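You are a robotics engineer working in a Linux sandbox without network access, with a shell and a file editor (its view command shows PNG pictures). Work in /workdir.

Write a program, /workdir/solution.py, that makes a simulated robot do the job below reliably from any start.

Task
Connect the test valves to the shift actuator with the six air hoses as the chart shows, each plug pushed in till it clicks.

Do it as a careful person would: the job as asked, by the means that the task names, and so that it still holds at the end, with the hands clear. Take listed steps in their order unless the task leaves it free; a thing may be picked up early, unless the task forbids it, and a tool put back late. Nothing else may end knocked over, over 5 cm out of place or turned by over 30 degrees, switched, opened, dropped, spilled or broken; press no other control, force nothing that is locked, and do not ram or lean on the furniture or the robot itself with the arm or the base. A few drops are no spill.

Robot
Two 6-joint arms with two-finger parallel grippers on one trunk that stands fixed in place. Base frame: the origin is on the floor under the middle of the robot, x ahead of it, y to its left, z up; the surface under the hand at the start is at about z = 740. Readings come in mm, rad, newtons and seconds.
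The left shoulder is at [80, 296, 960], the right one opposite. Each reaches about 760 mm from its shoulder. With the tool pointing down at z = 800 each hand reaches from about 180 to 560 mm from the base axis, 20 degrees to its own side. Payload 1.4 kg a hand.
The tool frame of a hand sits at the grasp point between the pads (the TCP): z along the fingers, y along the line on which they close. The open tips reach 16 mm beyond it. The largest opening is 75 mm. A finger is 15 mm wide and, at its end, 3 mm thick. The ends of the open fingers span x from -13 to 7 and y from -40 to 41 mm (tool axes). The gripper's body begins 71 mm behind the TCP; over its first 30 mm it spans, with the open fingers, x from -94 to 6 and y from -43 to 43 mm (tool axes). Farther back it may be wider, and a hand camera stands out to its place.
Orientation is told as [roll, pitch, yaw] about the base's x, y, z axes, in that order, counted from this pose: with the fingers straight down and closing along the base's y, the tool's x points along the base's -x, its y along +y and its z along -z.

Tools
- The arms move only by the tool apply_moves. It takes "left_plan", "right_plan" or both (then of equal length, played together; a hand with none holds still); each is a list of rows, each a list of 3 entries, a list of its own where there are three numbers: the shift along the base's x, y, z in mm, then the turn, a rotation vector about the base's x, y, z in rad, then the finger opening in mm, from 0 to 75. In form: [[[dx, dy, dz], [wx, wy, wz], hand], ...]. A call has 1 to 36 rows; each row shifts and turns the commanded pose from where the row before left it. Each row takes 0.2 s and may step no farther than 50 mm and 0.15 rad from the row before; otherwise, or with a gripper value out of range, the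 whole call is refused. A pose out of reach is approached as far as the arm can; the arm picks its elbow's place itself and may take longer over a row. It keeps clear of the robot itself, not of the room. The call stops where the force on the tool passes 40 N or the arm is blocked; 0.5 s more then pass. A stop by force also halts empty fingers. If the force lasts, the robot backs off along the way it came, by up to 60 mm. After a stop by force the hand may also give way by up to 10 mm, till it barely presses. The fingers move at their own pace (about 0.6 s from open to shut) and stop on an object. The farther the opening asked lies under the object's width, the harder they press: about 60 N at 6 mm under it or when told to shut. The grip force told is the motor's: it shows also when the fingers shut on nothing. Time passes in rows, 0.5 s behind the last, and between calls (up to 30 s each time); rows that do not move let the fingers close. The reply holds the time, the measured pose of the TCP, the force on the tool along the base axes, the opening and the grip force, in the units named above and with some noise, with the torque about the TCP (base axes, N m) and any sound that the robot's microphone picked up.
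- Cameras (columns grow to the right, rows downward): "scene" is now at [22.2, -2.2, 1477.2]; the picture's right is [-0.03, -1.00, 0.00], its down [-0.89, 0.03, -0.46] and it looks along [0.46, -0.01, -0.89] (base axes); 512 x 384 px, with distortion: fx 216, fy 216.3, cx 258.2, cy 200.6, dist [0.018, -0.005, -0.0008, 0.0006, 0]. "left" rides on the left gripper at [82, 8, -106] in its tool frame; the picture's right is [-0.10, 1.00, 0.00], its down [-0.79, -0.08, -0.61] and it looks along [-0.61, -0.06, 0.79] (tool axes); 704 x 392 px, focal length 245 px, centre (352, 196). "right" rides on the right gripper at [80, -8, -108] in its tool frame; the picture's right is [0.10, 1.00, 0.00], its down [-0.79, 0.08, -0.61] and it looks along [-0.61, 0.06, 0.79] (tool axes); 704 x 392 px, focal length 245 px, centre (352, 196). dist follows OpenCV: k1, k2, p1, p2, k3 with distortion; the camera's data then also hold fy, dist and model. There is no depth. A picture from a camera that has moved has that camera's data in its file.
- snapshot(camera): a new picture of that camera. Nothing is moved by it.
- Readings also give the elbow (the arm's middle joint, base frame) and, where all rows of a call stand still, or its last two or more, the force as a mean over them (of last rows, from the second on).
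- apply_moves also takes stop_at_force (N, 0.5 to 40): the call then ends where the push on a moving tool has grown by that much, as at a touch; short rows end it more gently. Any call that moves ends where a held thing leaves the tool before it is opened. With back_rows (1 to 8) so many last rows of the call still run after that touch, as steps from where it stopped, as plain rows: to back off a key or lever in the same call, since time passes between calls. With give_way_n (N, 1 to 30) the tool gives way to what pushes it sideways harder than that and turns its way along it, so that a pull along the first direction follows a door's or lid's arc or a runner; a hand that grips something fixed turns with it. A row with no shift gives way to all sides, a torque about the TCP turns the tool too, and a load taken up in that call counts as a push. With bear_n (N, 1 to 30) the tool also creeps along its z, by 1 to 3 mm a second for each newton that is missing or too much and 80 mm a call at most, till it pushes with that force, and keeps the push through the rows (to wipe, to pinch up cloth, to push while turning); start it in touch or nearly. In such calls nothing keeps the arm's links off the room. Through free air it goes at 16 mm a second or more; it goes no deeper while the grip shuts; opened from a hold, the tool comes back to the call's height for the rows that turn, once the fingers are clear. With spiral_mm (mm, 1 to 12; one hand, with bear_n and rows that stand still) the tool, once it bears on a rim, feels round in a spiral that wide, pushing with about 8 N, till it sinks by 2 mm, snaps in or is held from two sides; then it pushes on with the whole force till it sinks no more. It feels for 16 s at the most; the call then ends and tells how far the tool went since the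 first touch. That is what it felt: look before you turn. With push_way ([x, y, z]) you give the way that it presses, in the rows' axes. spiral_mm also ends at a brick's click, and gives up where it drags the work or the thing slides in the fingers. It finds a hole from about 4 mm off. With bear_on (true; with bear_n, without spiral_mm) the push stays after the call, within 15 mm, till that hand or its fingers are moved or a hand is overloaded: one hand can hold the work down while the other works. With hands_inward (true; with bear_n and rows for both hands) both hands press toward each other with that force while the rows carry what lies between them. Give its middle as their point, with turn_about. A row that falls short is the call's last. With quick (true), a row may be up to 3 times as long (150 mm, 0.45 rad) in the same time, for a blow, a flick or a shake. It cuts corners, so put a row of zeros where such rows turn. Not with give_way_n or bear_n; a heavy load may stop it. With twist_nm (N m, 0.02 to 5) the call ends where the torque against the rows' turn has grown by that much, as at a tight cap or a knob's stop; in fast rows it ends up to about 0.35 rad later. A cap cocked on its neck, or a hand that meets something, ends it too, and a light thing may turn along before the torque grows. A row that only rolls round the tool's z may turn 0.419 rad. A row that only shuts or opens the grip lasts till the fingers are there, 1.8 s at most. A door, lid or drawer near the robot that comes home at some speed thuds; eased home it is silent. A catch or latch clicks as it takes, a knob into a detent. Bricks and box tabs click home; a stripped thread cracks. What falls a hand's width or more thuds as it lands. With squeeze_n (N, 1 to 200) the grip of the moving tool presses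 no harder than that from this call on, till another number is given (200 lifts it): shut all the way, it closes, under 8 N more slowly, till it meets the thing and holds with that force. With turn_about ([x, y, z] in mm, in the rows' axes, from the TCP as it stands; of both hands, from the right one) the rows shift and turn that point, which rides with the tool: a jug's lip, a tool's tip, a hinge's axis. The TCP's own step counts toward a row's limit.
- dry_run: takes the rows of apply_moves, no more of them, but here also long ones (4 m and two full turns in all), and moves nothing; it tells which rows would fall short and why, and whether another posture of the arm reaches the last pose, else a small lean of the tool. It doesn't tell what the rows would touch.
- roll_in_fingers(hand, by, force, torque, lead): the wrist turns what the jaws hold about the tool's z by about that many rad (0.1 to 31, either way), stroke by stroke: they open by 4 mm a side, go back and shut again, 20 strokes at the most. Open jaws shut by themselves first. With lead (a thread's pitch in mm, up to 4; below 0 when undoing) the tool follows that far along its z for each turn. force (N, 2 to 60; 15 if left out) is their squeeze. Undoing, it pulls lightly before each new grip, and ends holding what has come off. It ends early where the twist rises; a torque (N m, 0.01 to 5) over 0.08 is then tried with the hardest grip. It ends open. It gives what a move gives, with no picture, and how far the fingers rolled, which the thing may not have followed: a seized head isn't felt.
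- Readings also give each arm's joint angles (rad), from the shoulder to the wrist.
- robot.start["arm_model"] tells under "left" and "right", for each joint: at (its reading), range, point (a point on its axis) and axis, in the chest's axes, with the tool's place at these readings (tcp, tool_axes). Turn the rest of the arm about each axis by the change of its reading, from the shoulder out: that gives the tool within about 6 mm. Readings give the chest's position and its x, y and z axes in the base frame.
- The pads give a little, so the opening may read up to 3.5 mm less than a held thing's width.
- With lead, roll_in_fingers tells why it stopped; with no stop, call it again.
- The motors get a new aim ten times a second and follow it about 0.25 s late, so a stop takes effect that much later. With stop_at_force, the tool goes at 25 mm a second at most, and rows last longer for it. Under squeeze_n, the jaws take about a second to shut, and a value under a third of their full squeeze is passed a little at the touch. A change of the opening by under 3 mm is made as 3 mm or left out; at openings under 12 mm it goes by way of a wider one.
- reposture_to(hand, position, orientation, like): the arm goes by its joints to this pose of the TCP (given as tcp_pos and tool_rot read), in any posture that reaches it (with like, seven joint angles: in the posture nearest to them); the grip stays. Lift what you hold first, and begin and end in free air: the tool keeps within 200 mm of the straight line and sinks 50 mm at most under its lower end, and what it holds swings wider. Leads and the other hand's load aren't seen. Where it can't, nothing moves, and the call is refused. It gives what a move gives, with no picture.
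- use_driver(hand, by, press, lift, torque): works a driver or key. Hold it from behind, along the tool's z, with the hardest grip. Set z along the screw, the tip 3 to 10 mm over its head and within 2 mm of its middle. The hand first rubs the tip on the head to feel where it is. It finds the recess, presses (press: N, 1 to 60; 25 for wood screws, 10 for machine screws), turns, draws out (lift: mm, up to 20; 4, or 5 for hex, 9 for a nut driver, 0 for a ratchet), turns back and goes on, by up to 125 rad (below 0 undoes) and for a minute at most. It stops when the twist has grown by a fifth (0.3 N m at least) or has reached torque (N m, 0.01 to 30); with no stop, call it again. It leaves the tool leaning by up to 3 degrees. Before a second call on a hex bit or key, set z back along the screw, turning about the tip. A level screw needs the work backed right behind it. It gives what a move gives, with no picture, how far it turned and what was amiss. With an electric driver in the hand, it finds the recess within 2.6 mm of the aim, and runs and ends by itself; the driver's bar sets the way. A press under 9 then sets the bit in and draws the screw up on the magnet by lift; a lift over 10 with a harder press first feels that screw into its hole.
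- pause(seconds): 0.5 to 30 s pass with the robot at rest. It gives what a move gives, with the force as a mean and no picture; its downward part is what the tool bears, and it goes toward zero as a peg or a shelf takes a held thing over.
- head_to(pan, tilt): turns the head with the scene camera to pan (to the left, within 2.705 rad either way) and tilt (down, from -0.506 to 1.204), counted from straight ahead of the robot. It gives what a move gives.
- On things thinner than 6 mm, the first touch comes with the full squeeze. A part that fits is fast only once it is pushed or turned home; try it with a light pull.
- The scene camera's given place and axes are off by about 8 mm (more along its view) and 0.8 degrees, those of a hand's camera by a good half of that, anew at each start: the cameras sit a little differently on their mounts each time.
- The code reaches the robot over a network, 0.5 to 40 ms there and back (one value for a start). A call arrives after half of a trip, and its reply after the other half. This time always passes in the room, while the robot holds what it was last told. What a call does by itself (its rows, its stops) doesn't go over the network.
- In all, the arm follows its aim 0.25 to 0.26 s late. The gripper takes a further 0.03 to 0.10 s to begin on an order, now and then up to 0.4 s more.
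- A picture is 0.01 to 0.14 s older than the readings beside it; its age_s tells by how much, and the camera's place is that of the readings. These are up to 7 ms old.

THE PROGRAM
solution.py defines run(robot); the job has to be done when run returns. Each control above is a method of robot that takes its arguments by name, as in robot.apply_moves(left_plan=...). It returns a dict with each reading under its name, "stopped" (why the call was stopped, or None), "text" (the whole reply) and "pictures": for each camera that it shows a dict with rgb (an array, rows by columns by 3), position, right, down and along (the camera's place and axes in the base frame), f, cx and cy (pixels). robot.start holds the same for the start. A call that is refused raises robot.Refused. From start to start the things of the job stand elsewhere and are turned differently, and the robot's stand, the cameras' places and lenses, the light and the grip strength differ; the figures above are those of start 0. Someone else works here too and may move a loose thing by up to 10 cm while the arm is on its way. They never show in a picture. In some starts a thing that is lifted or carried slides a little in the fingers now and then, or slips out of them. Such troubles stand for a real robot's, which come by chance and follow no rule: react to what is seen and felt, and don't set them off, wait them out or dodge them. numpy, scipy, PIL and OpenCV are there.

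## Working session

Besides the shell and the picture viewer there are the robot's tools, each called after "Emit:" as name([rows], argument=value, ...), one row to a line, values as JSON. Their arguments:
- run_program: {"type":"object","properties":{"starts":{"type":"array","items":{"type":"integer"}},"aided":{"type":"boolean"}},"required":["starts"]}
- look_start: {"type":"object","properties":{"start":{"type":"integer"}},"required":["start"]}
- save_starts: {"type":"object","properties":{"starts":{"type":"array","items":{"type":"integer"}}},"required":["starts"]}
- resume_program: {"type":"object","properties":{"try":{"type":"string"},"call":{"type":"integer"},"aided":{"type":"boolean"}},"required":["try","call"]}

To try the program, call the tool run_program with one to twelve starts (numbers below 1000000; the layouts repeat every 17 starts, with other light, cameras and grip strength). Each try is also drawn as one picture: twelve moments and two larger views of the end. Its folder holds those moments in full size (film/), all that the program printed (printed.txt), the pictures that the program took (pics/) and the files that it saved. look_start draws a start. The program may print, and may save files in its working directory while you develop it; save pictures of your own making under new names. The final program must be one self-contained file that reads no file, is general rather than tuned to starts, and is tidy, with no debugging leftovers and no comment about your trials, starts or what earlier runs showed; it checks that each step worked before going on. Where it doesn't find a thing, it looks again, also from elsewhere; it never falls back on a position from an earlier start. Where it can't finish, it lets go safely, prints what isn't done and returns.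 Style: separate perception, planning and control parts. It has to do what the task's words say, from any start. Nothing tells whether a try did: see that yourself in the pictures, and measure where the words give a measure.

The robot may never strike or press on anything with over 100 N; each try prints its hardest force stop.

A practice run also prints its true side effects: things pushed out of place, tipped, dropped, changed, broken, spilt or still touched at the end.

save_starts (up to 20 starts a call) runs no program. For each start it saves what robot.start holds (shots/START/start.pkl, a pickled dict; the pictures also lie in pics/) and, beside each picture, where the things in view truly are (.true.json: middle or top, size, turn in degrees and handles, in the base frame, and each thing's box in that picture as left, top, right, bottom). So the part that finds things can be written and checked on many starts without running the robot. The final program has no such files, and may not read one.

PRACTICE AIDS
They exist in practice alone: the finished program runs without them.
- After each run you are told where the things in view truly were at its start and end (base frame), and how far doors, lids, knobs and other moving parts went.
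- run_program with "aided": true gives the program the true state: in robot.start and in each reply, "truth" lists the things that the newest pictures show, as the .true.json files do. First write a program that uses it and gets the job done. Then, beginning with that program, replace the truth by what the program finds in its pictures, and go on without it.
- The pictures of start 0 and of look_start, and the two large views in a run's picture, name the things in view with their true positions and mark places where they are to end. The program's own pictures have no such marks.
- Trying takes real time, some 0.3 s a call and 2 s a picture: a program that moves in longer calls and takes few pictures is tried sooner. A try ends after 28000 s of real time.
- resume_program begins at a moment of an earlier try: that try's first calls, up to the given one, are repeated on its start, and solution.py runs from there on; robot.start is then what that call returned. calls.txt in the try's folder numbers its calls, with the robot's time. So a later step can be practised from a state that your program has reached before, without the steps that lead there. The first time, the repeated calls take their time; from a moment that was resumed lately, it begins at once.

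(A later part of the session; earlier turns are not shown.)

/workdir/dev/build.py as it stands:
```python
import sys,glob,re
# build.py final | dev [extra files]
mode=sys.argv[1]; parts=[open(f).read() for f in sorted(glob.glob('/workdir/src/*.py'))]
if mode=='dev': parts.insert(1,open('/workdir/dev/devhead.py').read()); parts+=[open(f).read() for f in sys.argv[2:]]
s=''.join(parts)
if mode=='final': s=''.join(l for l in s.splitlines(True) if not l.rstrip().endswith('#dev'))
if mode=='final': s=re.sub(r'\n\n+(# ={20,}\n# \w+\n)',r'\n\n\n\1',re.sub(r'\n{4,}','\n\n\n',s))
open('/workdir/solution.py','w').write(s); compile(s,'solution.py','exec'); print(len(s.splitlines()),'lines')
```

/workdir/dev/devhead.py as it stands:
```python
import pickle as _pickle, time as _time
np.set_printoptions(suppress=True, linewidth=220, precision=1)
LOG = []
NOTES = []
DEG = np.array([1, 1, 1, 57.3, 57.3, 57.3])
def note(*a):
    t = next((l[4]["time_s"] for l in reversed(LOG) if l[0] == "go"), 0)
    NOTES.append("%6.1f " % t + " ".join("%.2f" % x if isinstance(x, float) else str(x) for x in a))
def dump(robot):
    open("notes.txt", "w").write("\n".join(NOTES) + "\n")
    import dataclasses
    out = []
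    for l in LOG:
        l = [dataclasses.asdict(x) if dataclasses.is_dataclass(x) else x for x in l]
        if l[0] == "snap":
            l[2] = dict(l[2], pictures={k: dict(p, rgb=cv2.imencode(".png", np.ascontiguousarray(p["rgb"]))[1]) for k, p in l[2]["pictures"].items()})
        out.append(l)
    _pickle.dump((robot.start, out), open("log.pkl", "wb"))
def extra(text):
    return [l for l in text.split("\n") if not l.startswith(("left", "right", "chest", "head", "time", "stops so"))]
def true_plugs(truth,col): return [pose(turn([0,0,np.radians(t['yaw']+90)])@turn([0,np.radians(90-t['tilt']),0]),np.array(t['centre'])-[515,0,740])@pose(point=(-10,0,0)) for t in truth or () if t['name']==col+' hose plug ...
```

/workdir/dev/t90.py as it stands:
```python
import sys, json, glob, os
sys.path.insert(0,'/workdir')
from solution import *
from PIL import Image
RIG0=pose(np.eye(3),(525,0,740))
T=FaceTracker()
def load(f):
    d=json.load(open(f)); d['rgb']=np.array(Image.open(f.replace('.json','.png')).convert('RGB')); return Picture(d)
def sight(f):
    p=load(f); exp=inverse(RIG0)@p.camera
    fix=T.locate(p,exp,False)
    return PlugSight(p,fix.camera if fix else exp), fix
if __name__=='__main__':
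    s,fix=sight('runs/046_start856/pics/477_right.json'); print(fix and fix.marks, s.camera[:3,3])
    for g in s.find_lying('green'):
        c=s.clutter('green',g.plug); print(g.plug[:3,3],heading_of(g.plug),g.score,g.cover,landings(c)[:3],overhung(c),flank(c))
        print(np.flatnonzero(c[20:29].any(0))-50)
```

```bash
cd /workdir && python dev/build.py final && awk 'length>120' solution.py | wc -l && diff dev/solution_final_049.py solution.py; cp solution.py dev/solution_final_050.py; cp -r src dev/src_050; free -m | head -2
```

```text
2029 lines
0
985c985
< def dragging(hose, start, place):
---
> def dragging(hose, start, place, clasped):
987,988c987,990
<     dragged along, one that is fitted behind stays, and the loose end of one that is fitted ahead is whipped round."""
<     return next((2 if (end.y - start.y) * (place.y - start.y) < 0 else 8.5 for end in hose if end.seated), 6)
---
>     dragged along, one that is fitted behind stays, and the loose end of one that is fitted ahead is whipped round,
>     which ties a knot if the two hoses are `clasped`, each lying on the other."""
>     ahead = 15 if clasped else 8.5
>     return next((2 if (end.y - start.y) * (place.y - start.y) < 0 else ahead for end in hose if end.seated), 6)
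1013c1015
<         """This layout with the loads of an earlier one that don't show now, though their hoses have not moved."""
---
>         """This layout with the loads of an earlier one that don't show now, though their hoses have hardly moved."""
1015c1017
<                  if max(map(Place.gap, now, then)) < 6}
---
>                  if max(map(Place.gap, now, then)) < 35}
1047c1049,1050
<                 drag += dragging(upper, start, place) * ramp(weight * (travel + 40), 20, 110)
---
>                 clasped = any(other[:2] == (load.upper, load.lower) for other in self.loads)
>                 drag += dragging(upper, start, place, clasped) * ramp(weight * (travel + 40), 20, 110)
               total        used        free      shared  buff/cache   available
Mem:            3984         405        3194          13         656        3579
```

Emit:
run_program(starts=[882,899,916,869,880,878,877,874,875])

```text
start 882: the program ran to its end; ended at 786 s after 441 calls; force stops 0; side effects: none; picture: runs/051_start882/film.png
truly, at the start (base frame, mm): blue air hose middle [306.0, 64.0, 745.0]; blue hose plug middle [416.0, 146.0, 748.0], turned -70.0 degrees; blue hose plug middle [436.0, 63.0, 748.0], turned -71.0 degrees; green air hose middle [280.0, -21.0, 745.0]; green hose plug middle [413.0, -24.0, 748.0], turned -105.0 degrees; green hose plug middle [388.0, -100.0, 748.0], turned -112.0 degrees; red air hose middle [462.0, 454.0, 743.0]; red hose plug middle [588.0, 410.0, 748.0], turned -127.0 degrees; red hose plug middle [541.0, 345.0, 748.0], turned -127.0 degrees; yellow air hose middle [335.0, -89.0, 743.0]; yellow hose plug middle [469.0, -81.0, 748.0], turned -104.0 degrees; yellow hose plug middle [449.0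, -158.0, 748.0], turned -104.0 degrees; white air hose middle [320.0, 65.0, 745.0]; white hose plug middle [453.0, 103.0, 748.0], turned -90.0 degrees; white hose plug middle [441.0, 19.0, 748.0], turned -94.0 degrees; orange air hose middle [343.0, -298.0, 743.0]
truly, at the end (base frame, mm): blue air hose middle [428.0, 102.0, 762.0]; blue hose plug middle [508.0, 250.0, 780.0], turned -90.0 degrees; blue hose plug middle [508.0, -51.0, 780.0], turned -89.0 degrees; green air hose middle [459.0, 38.0, 775.0]; green hose plug middle [508.0, 209.0, 780.0], turned -88.0 degrees; green hose plug middle [508.0, -130.0, 780.0], turned 89.0 degrees; red air hose middle [410.0, 42.0, 771.0]; red hose plug middle [508.0, -89.0, 780.0], turned -90.0 degrees; red hose plug middle [508.0, 170.0, 780.0], turned -90.0 degrees; yellow air hose middle [423.0, -40.0, 761.0]; yellow hose plug middle [508.0, 130.0, 780.0], turned -89.0 degrees; yellow hose plug middle [508.0, -211.0, 780.0], turned -90.0 degrees; white air hose middle [448.0, -61.0, 769.0]; white hose plug middle [508.0, 90.0, 780.0], turned -90.0 degrees; white hose plug middle [508.0, -249.0, 780.0], turned -91.0 degrees; orange air hose middle [406.0, -63.0, 774.0]
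All six hoses are connected.

start 899: the program ran to its end; ended at 1761 s after 870 calls; force stops 0; side effects: none; picture: runs/051_start899/film.png
truly, at the start (base frame, mm): blue air hose middle [306.0, 64.0, 745.0]; blue hose plug middle [416.0, 146.0, 748.0], turned -70.0 degrees; blue hose plug middle [436.0, 62.0, 748.0], turned -71.0 degrees; green air hose middle [280.0, -21.0, 745.0]; green hose plug middle [413.0, -24.0, 748.0], turned -105.0 degrees; green hose plug middle [388.0, -100.0, 748.0], turned -112.0 degrees; red air hose middle [462.0, 453.0, 743.0]; red hose plug middle [541.0, 345.0, 748.0], turned -127.0 degrees; yellow air hose middle [335.0, -89.0, 743.0]; yellow hose plug middle [469.0, -81.0, 748.0], turned -104.0 degrees; yellow hose plug middle [449.0, -158.0, 748.0], turned -104.0 degrees; white air hose middle [320.0, 65.0, 745.0]; white hose plug middle [453.0, 103.0, 748.0], turned -90.0 degrees; white hose plug middle [441.0, 19.0, 748.0], turned -94.0 degrees; orange air hose middle [343.0, -298.0, 743.0]; orange hose plug middle [451.0, -219.0, 748.0], turned -71.0 degrees
truly, at the end (base frame, mm): blue air hose middle [416.0, 96.0, 770.0]; blue hose plug middle [506.0, 250.0, 780.0], turned -90.0 degrees; blue hose plug middle [392.0, 9.0, 751.0], turned -166.0 degrees; green air hose middle [445.0, 33.0, 769.0]; green hose plug middle [508.0, 209.0, 780.0], turned -88.0 degrees; green hose plug middle [507.0, -131.0, 780.0], turned -91.0 degrees; red air hose middle [450.0, 27.0, 765.0]; red hose plug middle [508.0, -89.0, 780.0], turned -91.0 degrees; red hose plug middle [506.0, 170.0, 780.0], turned -89.0 degrees; yellow air hose middle [427.0, -50.0, 764.0]; yellow hose plug middle [507.0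, 130.0, 780.0], turned -90.0 degrees; yellow hose plug middle [506.0, -211.0, 780.0], turned -91.0 degrees; white air hose middle [439.0, -58.0, 777.0]; white hose plug middle [507.0, 90.0, 780.0], turned -91.0 degrees; white hose plug middle [508.0, -249.0, 780.0], turned -90.0 degrees; orange air hose middle [451.0, -38.0, 759.0]
Not seen to be connected: SPLIT A, RANGE A

start 916: the program ran to its end; ended at 1876 s after 1090 calls; force stops 0; side effects: none; picture: runs/051_start916/film.png
truly, at the start (base frame, mm): blue air hose middle [306.0, 64.0, 745.0]; blue hose plug middle [416.0, 146.0, 748.0], turned -70.0 degrees; blue hose plug middle [436.0, 62.0, 748.0], turned -71.0 degrees; green air hose middle [280.0, -21.0, 745.0]; green hose plug middle [413.0, -24.0, 748.0], turned -105.0 degrees; green hose plug middle [388.0, -100.0, 748.0], turned -112.0 degrees; red air hose middle [462.0, 453.0, 743.0]; red hose plug middle [589.0, 409.0, 748.0], turned -127.0 degrees; red hose plug middle [541.0, 345.0, 748.0], turned -127.0 degrees; yellow air hose middle [335.0, -89.0, 743.0]; yellow hose plug middle [469.0, -81.0, 748.0], turned -104.0 degrees; yellow hose plug middle [449.0, -158.0, 748.0], turned -104.0 degrees; white air hose middle [320.0, 65.0, 745.0]; white hose plug middle [453.0, 103.0, 748.0], turned -90.0 degrees; white hose plug middle [441.0, 19.0, 748.0], turned -94.0 degrees; orange air hose middle [343.0, -298.0, 743.0]
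truly, at the end (base frame, mm): blue air hose middle [458.0, 58.0, 770.0]; blue hose plug middle [507.0, 249.0, 780.0], turned -89.0 degrees; blue hose plug middle [507.0, -51.0, 780.0], turned -90.0 degrees; green air hose middle [452.0, 25.0, 779.0]; green hose plug middle [507.0, -131.0, 780.0], turned -91.0 degrees; green hose plug middle [508.0, 210.0, 780.0], turned -89.0 degrees; red air hose middle [457.0, 36.0, 772.0]; red hose plug middle [508.0, -89.0, 780.0], turned -91.0 degrees; red hose plug middle [508.0, 170.0, 780.0], turned -90.0 degrees; yellow air hose middle [428.0, -45.0, 760.0]; yellow hose plug middle [508.0, -211.0, 780.0], turned 90.0 degrees; yellow hose plug middle [508.0, 130.0, 780.0], turned -89.0 degrees; white air hose middle [455.0, -78.0, 766.0]; white hose plug middle [508.0, 90.0, 780.0], turned -90.0 degrees; white hose plug middle [507.0, -249.0, 780.0], turned -90.0 degrees; orange air hose middle [397.0, -71.0, 761.0]
All six hoses are connected.

start 869: the program ran to its end; ended at 1402 s after 750 calls; force stops 0; side effects: none; picture: runs/051_start869/film.png
truly, at the start (base frame, mm): blue air hose middle [301.0, 136.0, 744.0]; blue hose plug middle [421.0, 216.0, 748.0], turned -70.0 degrees; blue hose plug middle [420.0, 137.0, 748.0], turned -70.0 degrees; green air hose middle [287.0, -45.0, 744.0]; green hose plug middle [420.0, -29.0, 748.0], turned -98.0 degrees; green hose plug middle [406.0, -103.0, 748.0], turned -101.0 degrees; red air hose middle [341.0, 315.0, 743.0]; red hose plug middle [469.0, 355.0, 748.0], turned -90.0 degrees; red hose plug middle [469.0, 275.0, 748.0], turned -90.0 degrees; yellow air hose middle [348.0, -102.0, 743.0]; yellow hose plug middle [477.0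, -67.0, 748.0], turned -93.0 degrees; yellow hose plug middle [474.0, -147.0, 748.0], turned -93.0 degrees; white air hose middle [307.0, 48.0, 744.0]; white hose plug middle [429.0, 91.0, 748.0], turned -86.0 degrees; white hose plug middle [440.0, 15.0, 748.0], turned -90.0 degrees; orange air hose middle [275.0, -233.0, 743.0]
truly, at the end (base frame, mm): blue air hose middle [441.0, 64.0, 764.0]; blue hose plug middle [507.0, 250.0, 780.0], turned -89.0 degrees; blue hose plug middle [507.0, -51.0, 780.0], turned -91.0 degrees; green air hose middle [423.0, 38.0, 761.0]; green hose plug middle [508.0, 210.0, 780.0], turned -89.0 degrees; green hose plug middle [508.0, -131.0, 780.0], turned -90.0 degrees; red air hose middle [410.0, 42.0, 770.0]; red hose plug middle [508.0, -89.0, 780.0], turned -90.0 degrees; red hose plug middle [508.0, 170.0, 780.0], turned -90.0 degrees; yellow air hose middle [423.0, -41.0, 758.0]; yellow hose plug middle [508.0, 130.0, 780.0], turned -90.0 degrees; yellow hose plug middle [508.0, -211.0, 780.0], turned -91.0 degrees; white air hose middle [421.0, -78.0, 757.0]; white hose plug middle [507.0, 89.0, 780.0], turned -89.0 degrees; white hose plug middle [508.0, -249.0, 780.0], turned -91.0 degrees; orange air hose middle [411.0, -64.0, 767.0]
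All six hoses are connected.

start 880: the program ran to its end; ended at 1174 s after 632 calls; force stops 0; side effects: none; picture: runs/051_start880/film.png
truly, at the start (base frame, mm): blue air hose middle [289.0, 133.0, 744.0]; blue hose plug middle [396.0, 214.0, 748.0], turned -68.0 degrees; blue hose plug middle [422.0, 137.0, 748.0], turned -71.0 degrees; green air hose middle [287.0, 49.0, 744.0]; green hose plug middle [420.0, 56.0, 748.0], turned -101.0 degrees; green hose plug middle [403.0, -14.0, 748.0], turned -103.0 degrees; red air hose middle [337.0, 283.0, 743.0]; red hose plug middle [423.0, 385.0, 748.0], turned -58.0 degrees; red hose plug middle [466.0, 318.0, 748.0], turned -58.0 degrees; yellow air hose middle [314.0, -144.0, 743.0]; yellow hose plug middle [421.0, -65.0, 748.0], turned -71.0 degrees; yellow hose plug middle [447.0, -140.0, 748.0], turned -71.0 degrees; white air hose middle [319.0, 63.0, 743.0]; white hose plug middle [446.0, 102.0, 748.0], turned -87.0 degrees; white hose plug middle [446.0, 22.0, 748.0], turned -90.0 degrees; orange air hose middle [281.0, -273.0, 743.0]
truly, at the end (base frame, mm): blue air hose middle [411.0, 98.0, 758.0]; blue hose plug middle [508.0, 250.0, 780.0], turned -90.0 degrees; blue hose plug middle [508.0, -51.0, 780.0], turned -90.0 degrees; green air hose middle [425.0, 33.0, 762.0]; green hose plug middle [508.0, 210.0, 780.0], turned -88.0 degrees; green hose plug middle [508.0, -131.0, 780.0], turned -90.0 degrees; red air hose middle [408.0, 43.0, 772.0]; red hose plug middle [508.0, -89.0, 780.0], turned -90.0 degrees; red hose plug middle [508.0, 170.0, 780.0], turned -89.0 degrees; yellow air hose middle [426.0, -48.0, 761.0]; yellow hose plug middle [508.0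, 130.0, 780.0], turned -89.0 degrees; yellow hose plug middle [508.0, -211.0, 780.0], turned -90.0 degrees; white air hose middle [424.0, -75.0, 758.0]; white hose plug middle [508.0, 90.0, 780.0], turned -90.0 degrees; white hose plug middle [508.0, -249.0, 780.0], turned -91.0 degrees; orange air hose middle [413.0, -64.0, 765.0]
All six hoses are connected.

start 878: the program ran to its end; ended at 812 s after 477 calls; force stops 0; side effects: none; picture: runs/051_start878/film.png
truly, at the start (base frame, mm): blue air hose middle [316.0, 189.0, 744.0]; blue hose plug middle [437.0, 233.0, 748.0], turned -85.0 degrees; blue hose plug middle [448.0, 156.0, 748.0], turned -88.0 degrees; green air hose middle [254.0, 58.0, 743.0]; green hose plug middle [387.0, 43.0, 748.0], turned -114.0 degrees; green hose plug middle [355.0, -30.0, 748.0], turned -114.0 degrees; red air hose middle [294.0, 276.0, 744.0]; red hose plug middle [401.0, 361.0, 748.0], turned -67.0 degrees; red hose plug middle [424.0, 287.0, 748.0], turned -74.0 degrees; yellow air hose middle [317.0, -117.0, 743.0]; yellow hose plug middle [447.0, -84.0, 748.0], turned -93.0 degrees; yellow hose plug middle [442.0, -164.0, 748.0], turned -93.0 degrees; white air hose middle [331.0, 85.0, 744.0]; white hose plug middle [461.0, 112.0, 748.0], turned -100.0 degrees; white hose plug middle [447.0, 33.0, 748.0], turned -100.0 degrees; orange air hose middle [342.0, -258.0, 743.0]
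truly, at the end (base frame, mm): blue air hose middle [442.0, 85.0, 770.0]; blue hose plug middle [508.0, 249.0, 780.0], turned -89.0 degrees; blue hose plug middle [508.0, -51.0, 780.0], turned -90.0 degrees; green air hose middle [425.0, 39.0, 756.0]; green hose plug middle [508.0, 210.0, 780.0], turned -90.0 degrees; green hose plug middle [508.0, -131.0, 780.0], turned -90.0 degrees; red air hose middle [427.0, 62.0, 774.0]; red hose plug middle [508.0, 170.0, 780.0], turned -90.0 degrees; red hose plug middle [508.0, -89.0, 780.0], turned -91.0 degrees; yellow air hose middle [439.0, -54.0, 764.0]; yellow hose plug middle [508.0, 129.0, 780.0], turned -88.0 degrees; yellow hose plug middle [508.0, -211.0, 780.0], turned -90.0 degrees; white air hose middle [422.0, -74.0, 759.0]; white hose plug middle [508.0, 90.0, 780.0], turned -89.0 degrees; white hose plug middle [508.0, -249.0, 780.0], turned -91.0 degrees; orange air hose middle [460.0, -98.0, 779.0]
All six hoses are connected.

start 877: the program ran to its end; ended at 759 s after 424 calls; force stops 0; side effects: none; picture: runs/051_start877/film.png
truly, at the start (base frame, mm): blue air hose middle [320.0, 221.0, 743.0]; blue hose plug middle [453.0, 228.0, 748.0], turned -105.0 degrees; blue hose plug middle [433.0, 150.0, 748.0], turned -105.0 degrees; green air hose middle [257.0, -55.0, 745.0]; green hose plug middle [381.0, -2.0, 748.0], turned -83.0 degrees; green hose plug middle [385.0, -81.0, 748.0], turned -85.0 degrees; red air hose middle [326.0, 330.0, 743.0]; red hose plug middle [458.0, 354.0, 748.0], turned -97.0 degrees; red hose plug middle [448.0, 275.0, 748.0], turned -97.0 degrees; yellow air hose middle [347.0, -116.0, 747.0]; yellow hose plug middle [465.0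, -82.0, 748.0], turned -83.0 degrees; yellow hose plug middle [474.0, -162.0, 748.0], turned -83.0 degrees; white air hose middle [332.0, 12.0, 743.0]; white hose plug middle [453.0, 68.0, 748.0], turned -81.0 degrees; white hose plug middle [463.0, -11.0, 748.0], turned -82.0 degrees; orange air hose middle [251.0, -160.0, 743.0]
truly, at the end (base frame, mm): blue air hose middle [421.0, 115.0, 760.0]; blue hose plug middle [508.0, 250.0, 780.0], turned -90.0 degrees; blue hose plug middle [508.0, -51.0, 780.0], turned -91.0 degrees; green air hose middle [431.0, 48.0, 768.0]; green hose plug middle [508.0, -131.0, 780.0], turned -91.0 degrees; green hose plug middle [508.0, 210.0, 780.0], turned -90.0 degrees; red air hose middle [422.0, 49.0, 774.0]; red hose plug middle [508.0, -89.0, 780.0], turned -90.0 degrees; red hose plug middle [508.0, 170.0, 780.0], turned -90.0 degrees; yellow air hose middle [427.0, -40.0, 761.0]; yellow hose plug middle [508.0, 130.0, 780.0], turned -90.0 degrees; yellow hose plug middle [508.0, -211.0, 780.0], turned -91.0 degrees; white air hose middle [427.0, -68.0, 759.0]; white hose plug middle [508.0, 90.0, 780.0], turned -90.0 degrees; white hose plug middle [508.0, -249.0, 780.0], turned -92.0 degrees; orange air hose middle [408.0, -64.0, 773.0]
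All six hoses are connected.

start 874: the program ran to its end; ended at 848 s after 493 calls; force stops 0; side effects: none; picture: runs/051_start874/film.png
truly, at the start (base frame, mm): blue air hose middle [342.0, 203.0, 743.0]; blue hose plug middle [475.0, 216.0, 748.0], turned -102.0 degrees; blue hose plug middle [458.0, 137.0, 748.0], turned -102.0 degrees; green air hose middle [319.0, -10.0, 744.0]; green hose plug middle [445.0, -24.0, 748.0], turned -115.0 degrees; green hose plug middle [427.0, -95.0, 748.0], turned -114.0 degrees; red air hose middle [380.0, 387.0, 743.0]; red hose plug middle [505.0, 340.0, 748.0], turned -128.0 degrees; red hose plug middle [456.0, 277.0, 748.0], turned -128.0 degrees; yellow air hose middle [341.0, -200.0, 743.0]; yellow hose plug middle [462.0, -143.0, 748.0], turned -83.0 degrees; yellow hose plug middle [472.0, -223.0, 748.0], turned -83.0 degrees; white air hose middle [335.0, 74.0, 744.0]; white hose plug middle [466.0, 98.0, 748.0], turned -95.0 degrees; white hose plug middle [457.0, 19.0, 748.0], turned -100.0 degrees; orange air hose middle [320.0, -360.0, 743.0]
truly, at the end (base frame, mm): blue air hose middle [409.0, 99.0, 757.0]; blue hose plug middle [508.0, 250.0, 780.0], turned -90.0 degrees; blue hose plug middle [508.0, -51.0, 780.0], turned -90.0 degrees; green air hose middle [423.0, 40.0, 762.0]; green hose plug middle [508.0, 210.0, 780.0], turned -90.0 degrees; green hose plug middle [508.0, -131.0, 780.0], turned -90.0 degrees; red air hose middle [408.0, 43.0, 771.0]; red hose plug middle [508.0, -89.0, 780.0], turned -90.0 degrees; red hose plug middle [508.0, 170.0, 780.0], turned -90.0 degrees; yellow air hose middle [423.0, -41.0, 761.0]; yellow hose plug middle [508.0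, 130.0, 780.0], turned -89.0 degrees; yellow hose plug middle [508.0, -211.0, 780.0], turned -90.0 degrees; white air hose middle [423.0, -78.0, 758.0]; white hose plug middle [508.0, 90.0, 780.0], turned -90.0 degrees; white hose plug middle [508.0, -249.0, 780.0], turned -91.0 degrees; orange air hose middle [412.0, -65.0, 766.0]
All six hoses are connected.

start 875: the program ran to its end; ended at 809 s after 438 calls; force stops 0; side effects: none; picture: runs/051_start875/film.png
truly, at the start (base frame, mm): blue air hose middle [345.0, 252.0, 743.0]; blue hose plug middle [465.0, 311.0, 748.0], turned -80.0 degrees; blue hose plug middle [477.0, 232.0, 748.0], turned -81.0 degrees; green air hose middle [252.0, 17.0, 743.0]; green hose plug middle [383.0, 39.0, 748.0], turned -98.0 degrees; green hose plug middle [372.0, -40.0, 748.0], turned -98.0 degrees; red air hose middle [419.0, 354.0, 743.0]; red hose plug middle [538.0, 414.0, 748.0], turned -81.0 degrees; red hose plug middle [551.0, 335.0, 748.0], turned -81.0 degrees; yellow air hose middle [355.0, -137.0, 744.0]; yellow hose plug middle [475.0, -69.0, 748.0], turned -106.0 degrees; yellow hose plug middle [453.0, -146.0, 748.0], turned -106.0 degrees; white air hose middle [293.0, 127.0, 743.0]; white hose plug middle [412.0, 187.0, 748.0], turned -81.0 degrees; white hose plug middle [424.0, 108.0, 748.0], turned -81.0 degrees; orange air hose middle [270.0, -274.0, 743.0]
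truly, at the end (base frame, mm): blue air hose middle [418.0, 97.0, 769.0]; blue hose plug middle [508.0, -51.0, 780.0], turned -90.0 degrees; blue hose plug middle [508.0, 250.0, 780.0], turned -90.0 degrees; green air hose middle [425.0, 33.0, 762.0]; green hose plug middle [508.0, 210.0, 780.0], turned -90.0 degrees; green hose plug middle [508.0, -131.0, 780.0], turned -90.0 degrees; red air hose middle [404.0, 47.0, 767.0]; red hose plug middle [508.0, -89.0, 780.0], turned -90.0 degrees; red hose plug middle [508.0, 170.0, 780.0], turned -90.0 degrees; yellow air hose middle [427.0, -46.0, 760.0]; yellow hose plug middle [508.0, 130.0, 780.0], turned -90.0 degrees; yellow hose plug middle [508.0, -211.0, 780.0], turned -90.0 degrees; white air hose middle [429.0, -80.0, 772.0]; white hose plug middle [508.0, -249.0, 780.0], turned -90.0 degrees; white hose plug middle [508.0, 90.0, 780.0], turned -90.0 degrees; orange air hose middle [410.0, -25.0, 759.0]
All six hoses are connected.
```

```bash
cd /workdir && python dev/fin_s.py 051_start899 2 15 && cp v/m.png v/m1.png && python dev/fin_s.py 051_start899 17 15 > /dev/null; tail -3 runs/051_start899/calls.txt
```

```text
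30 [52, 75, 111, 141, 173, 212, 251, 271, 286, 301, 392, 424, 456, 486, 513, 556, 605, 632, 672, 715, 735, 770, 787, 802, 816, 829, 844, 865, 886, 913]
868 1755.5 s snapshot
869 1759.1 s apply_moves
870 1761.5 s apply_moves
```

View /workdir/v/m1.png

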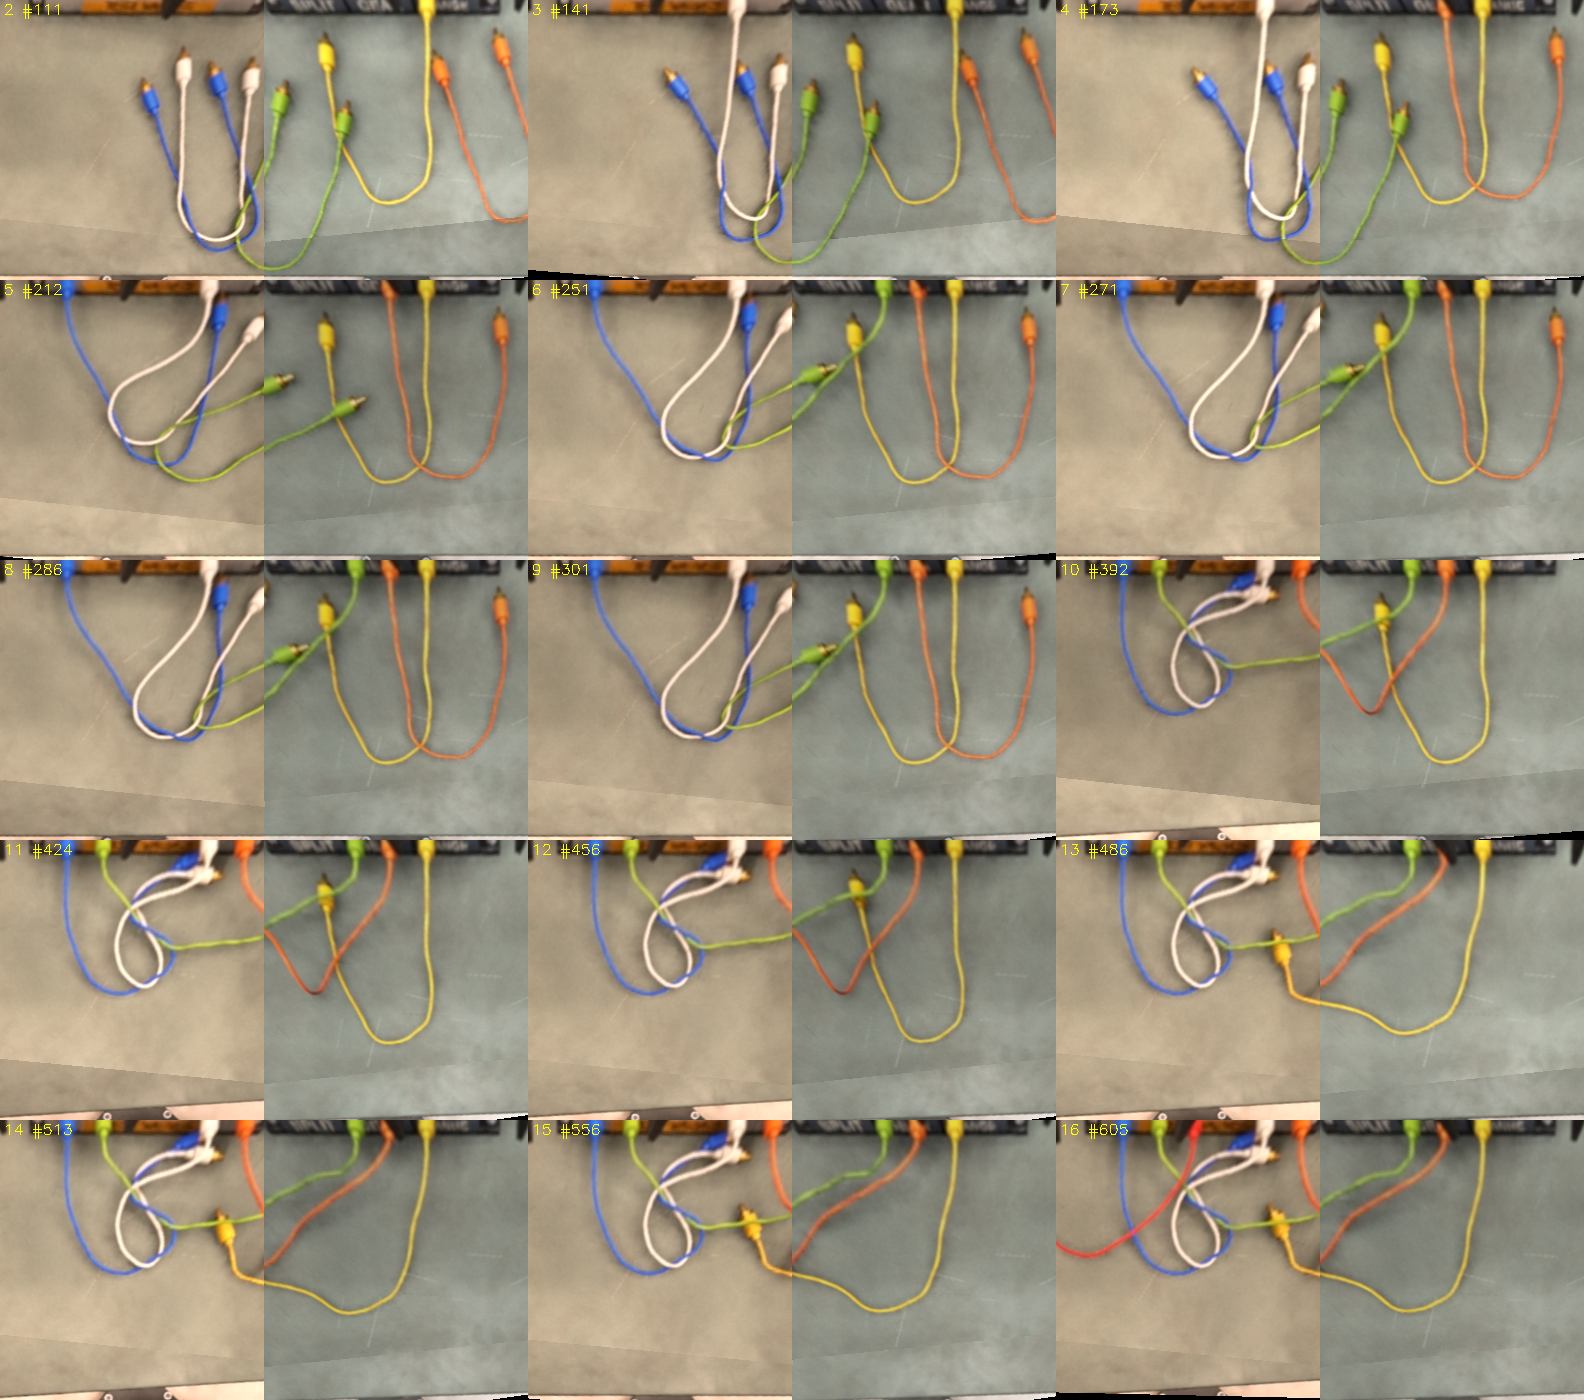

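View /workdir/v/m.png

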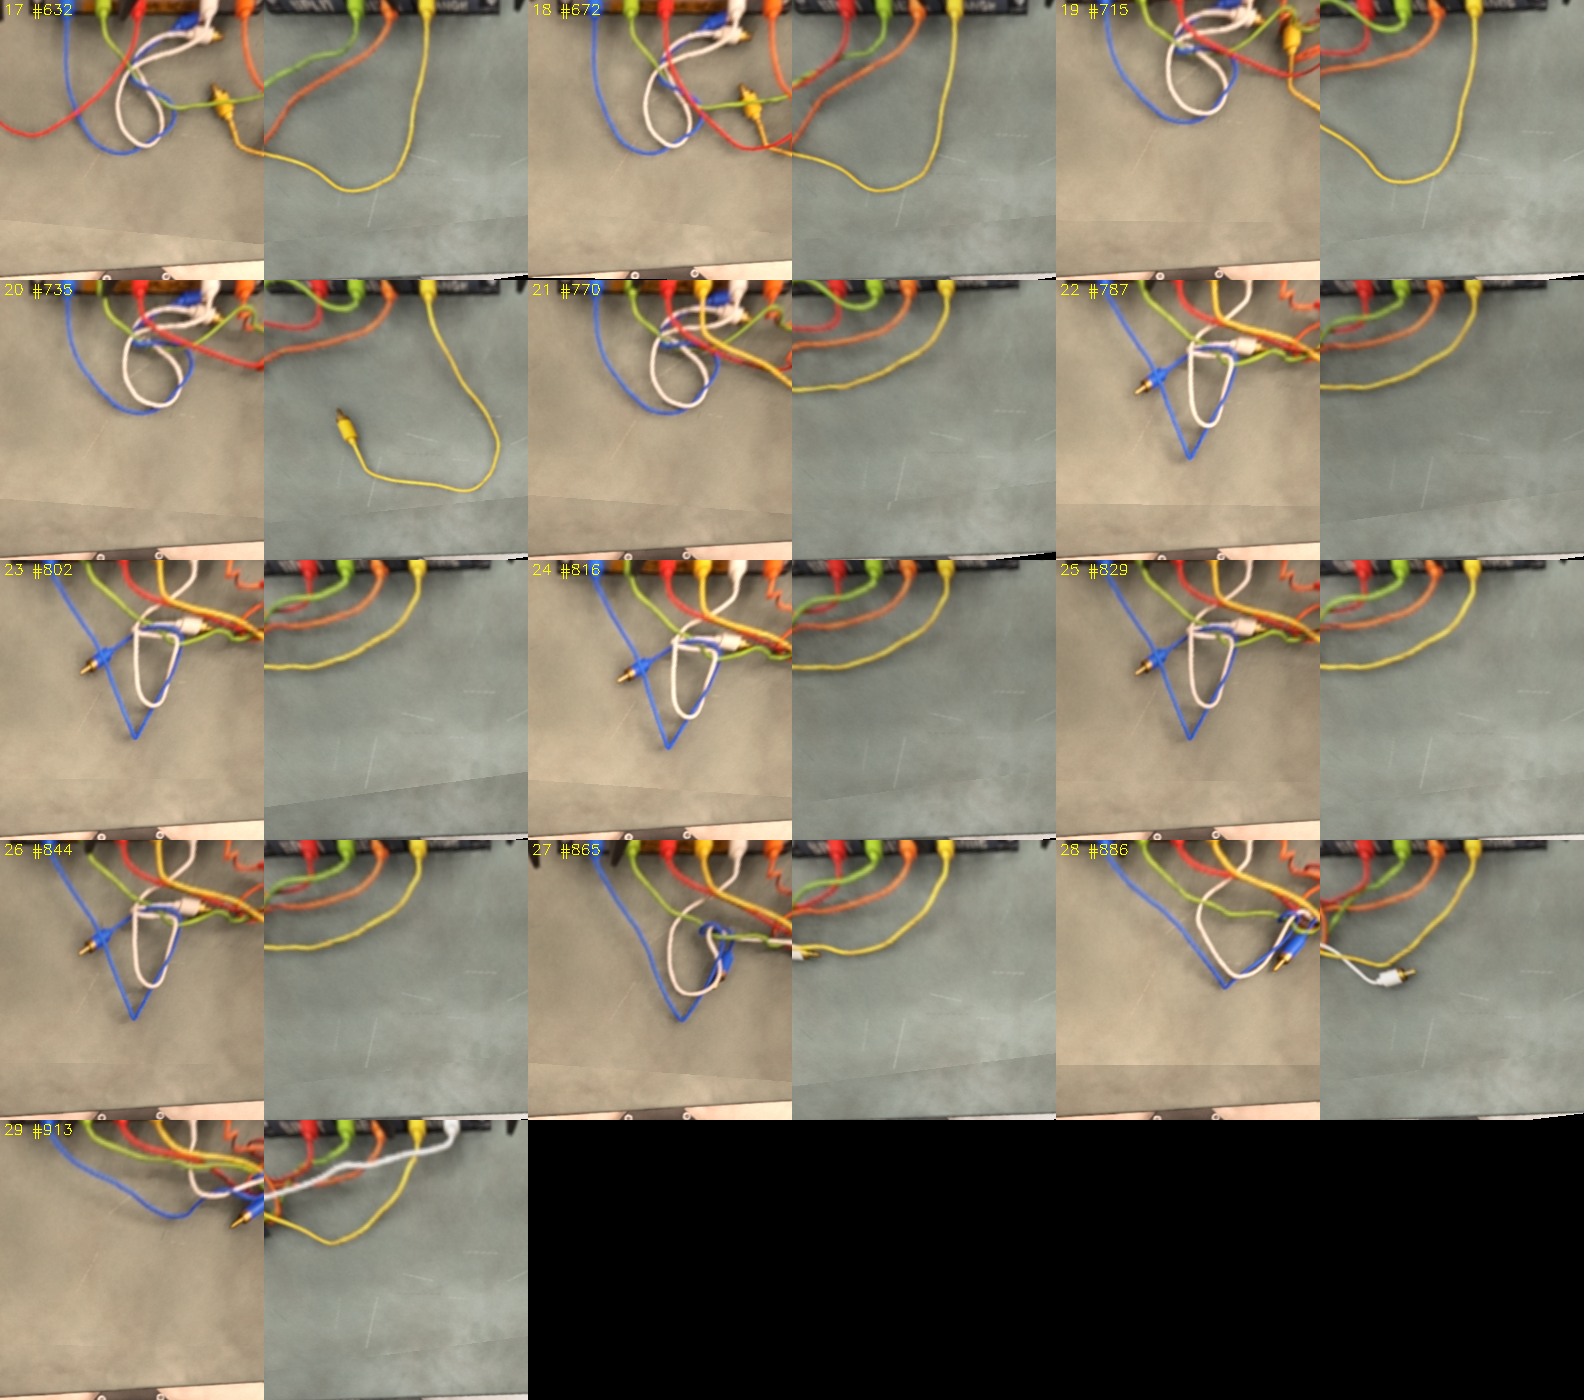

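```bash
cd /workdir && cmp solution.py dev/solution_final_050.py && wc -l solution.py && ls runs | tail -3
```

```text
2029 solution.py
051_start882
051_start899
051_start916
```

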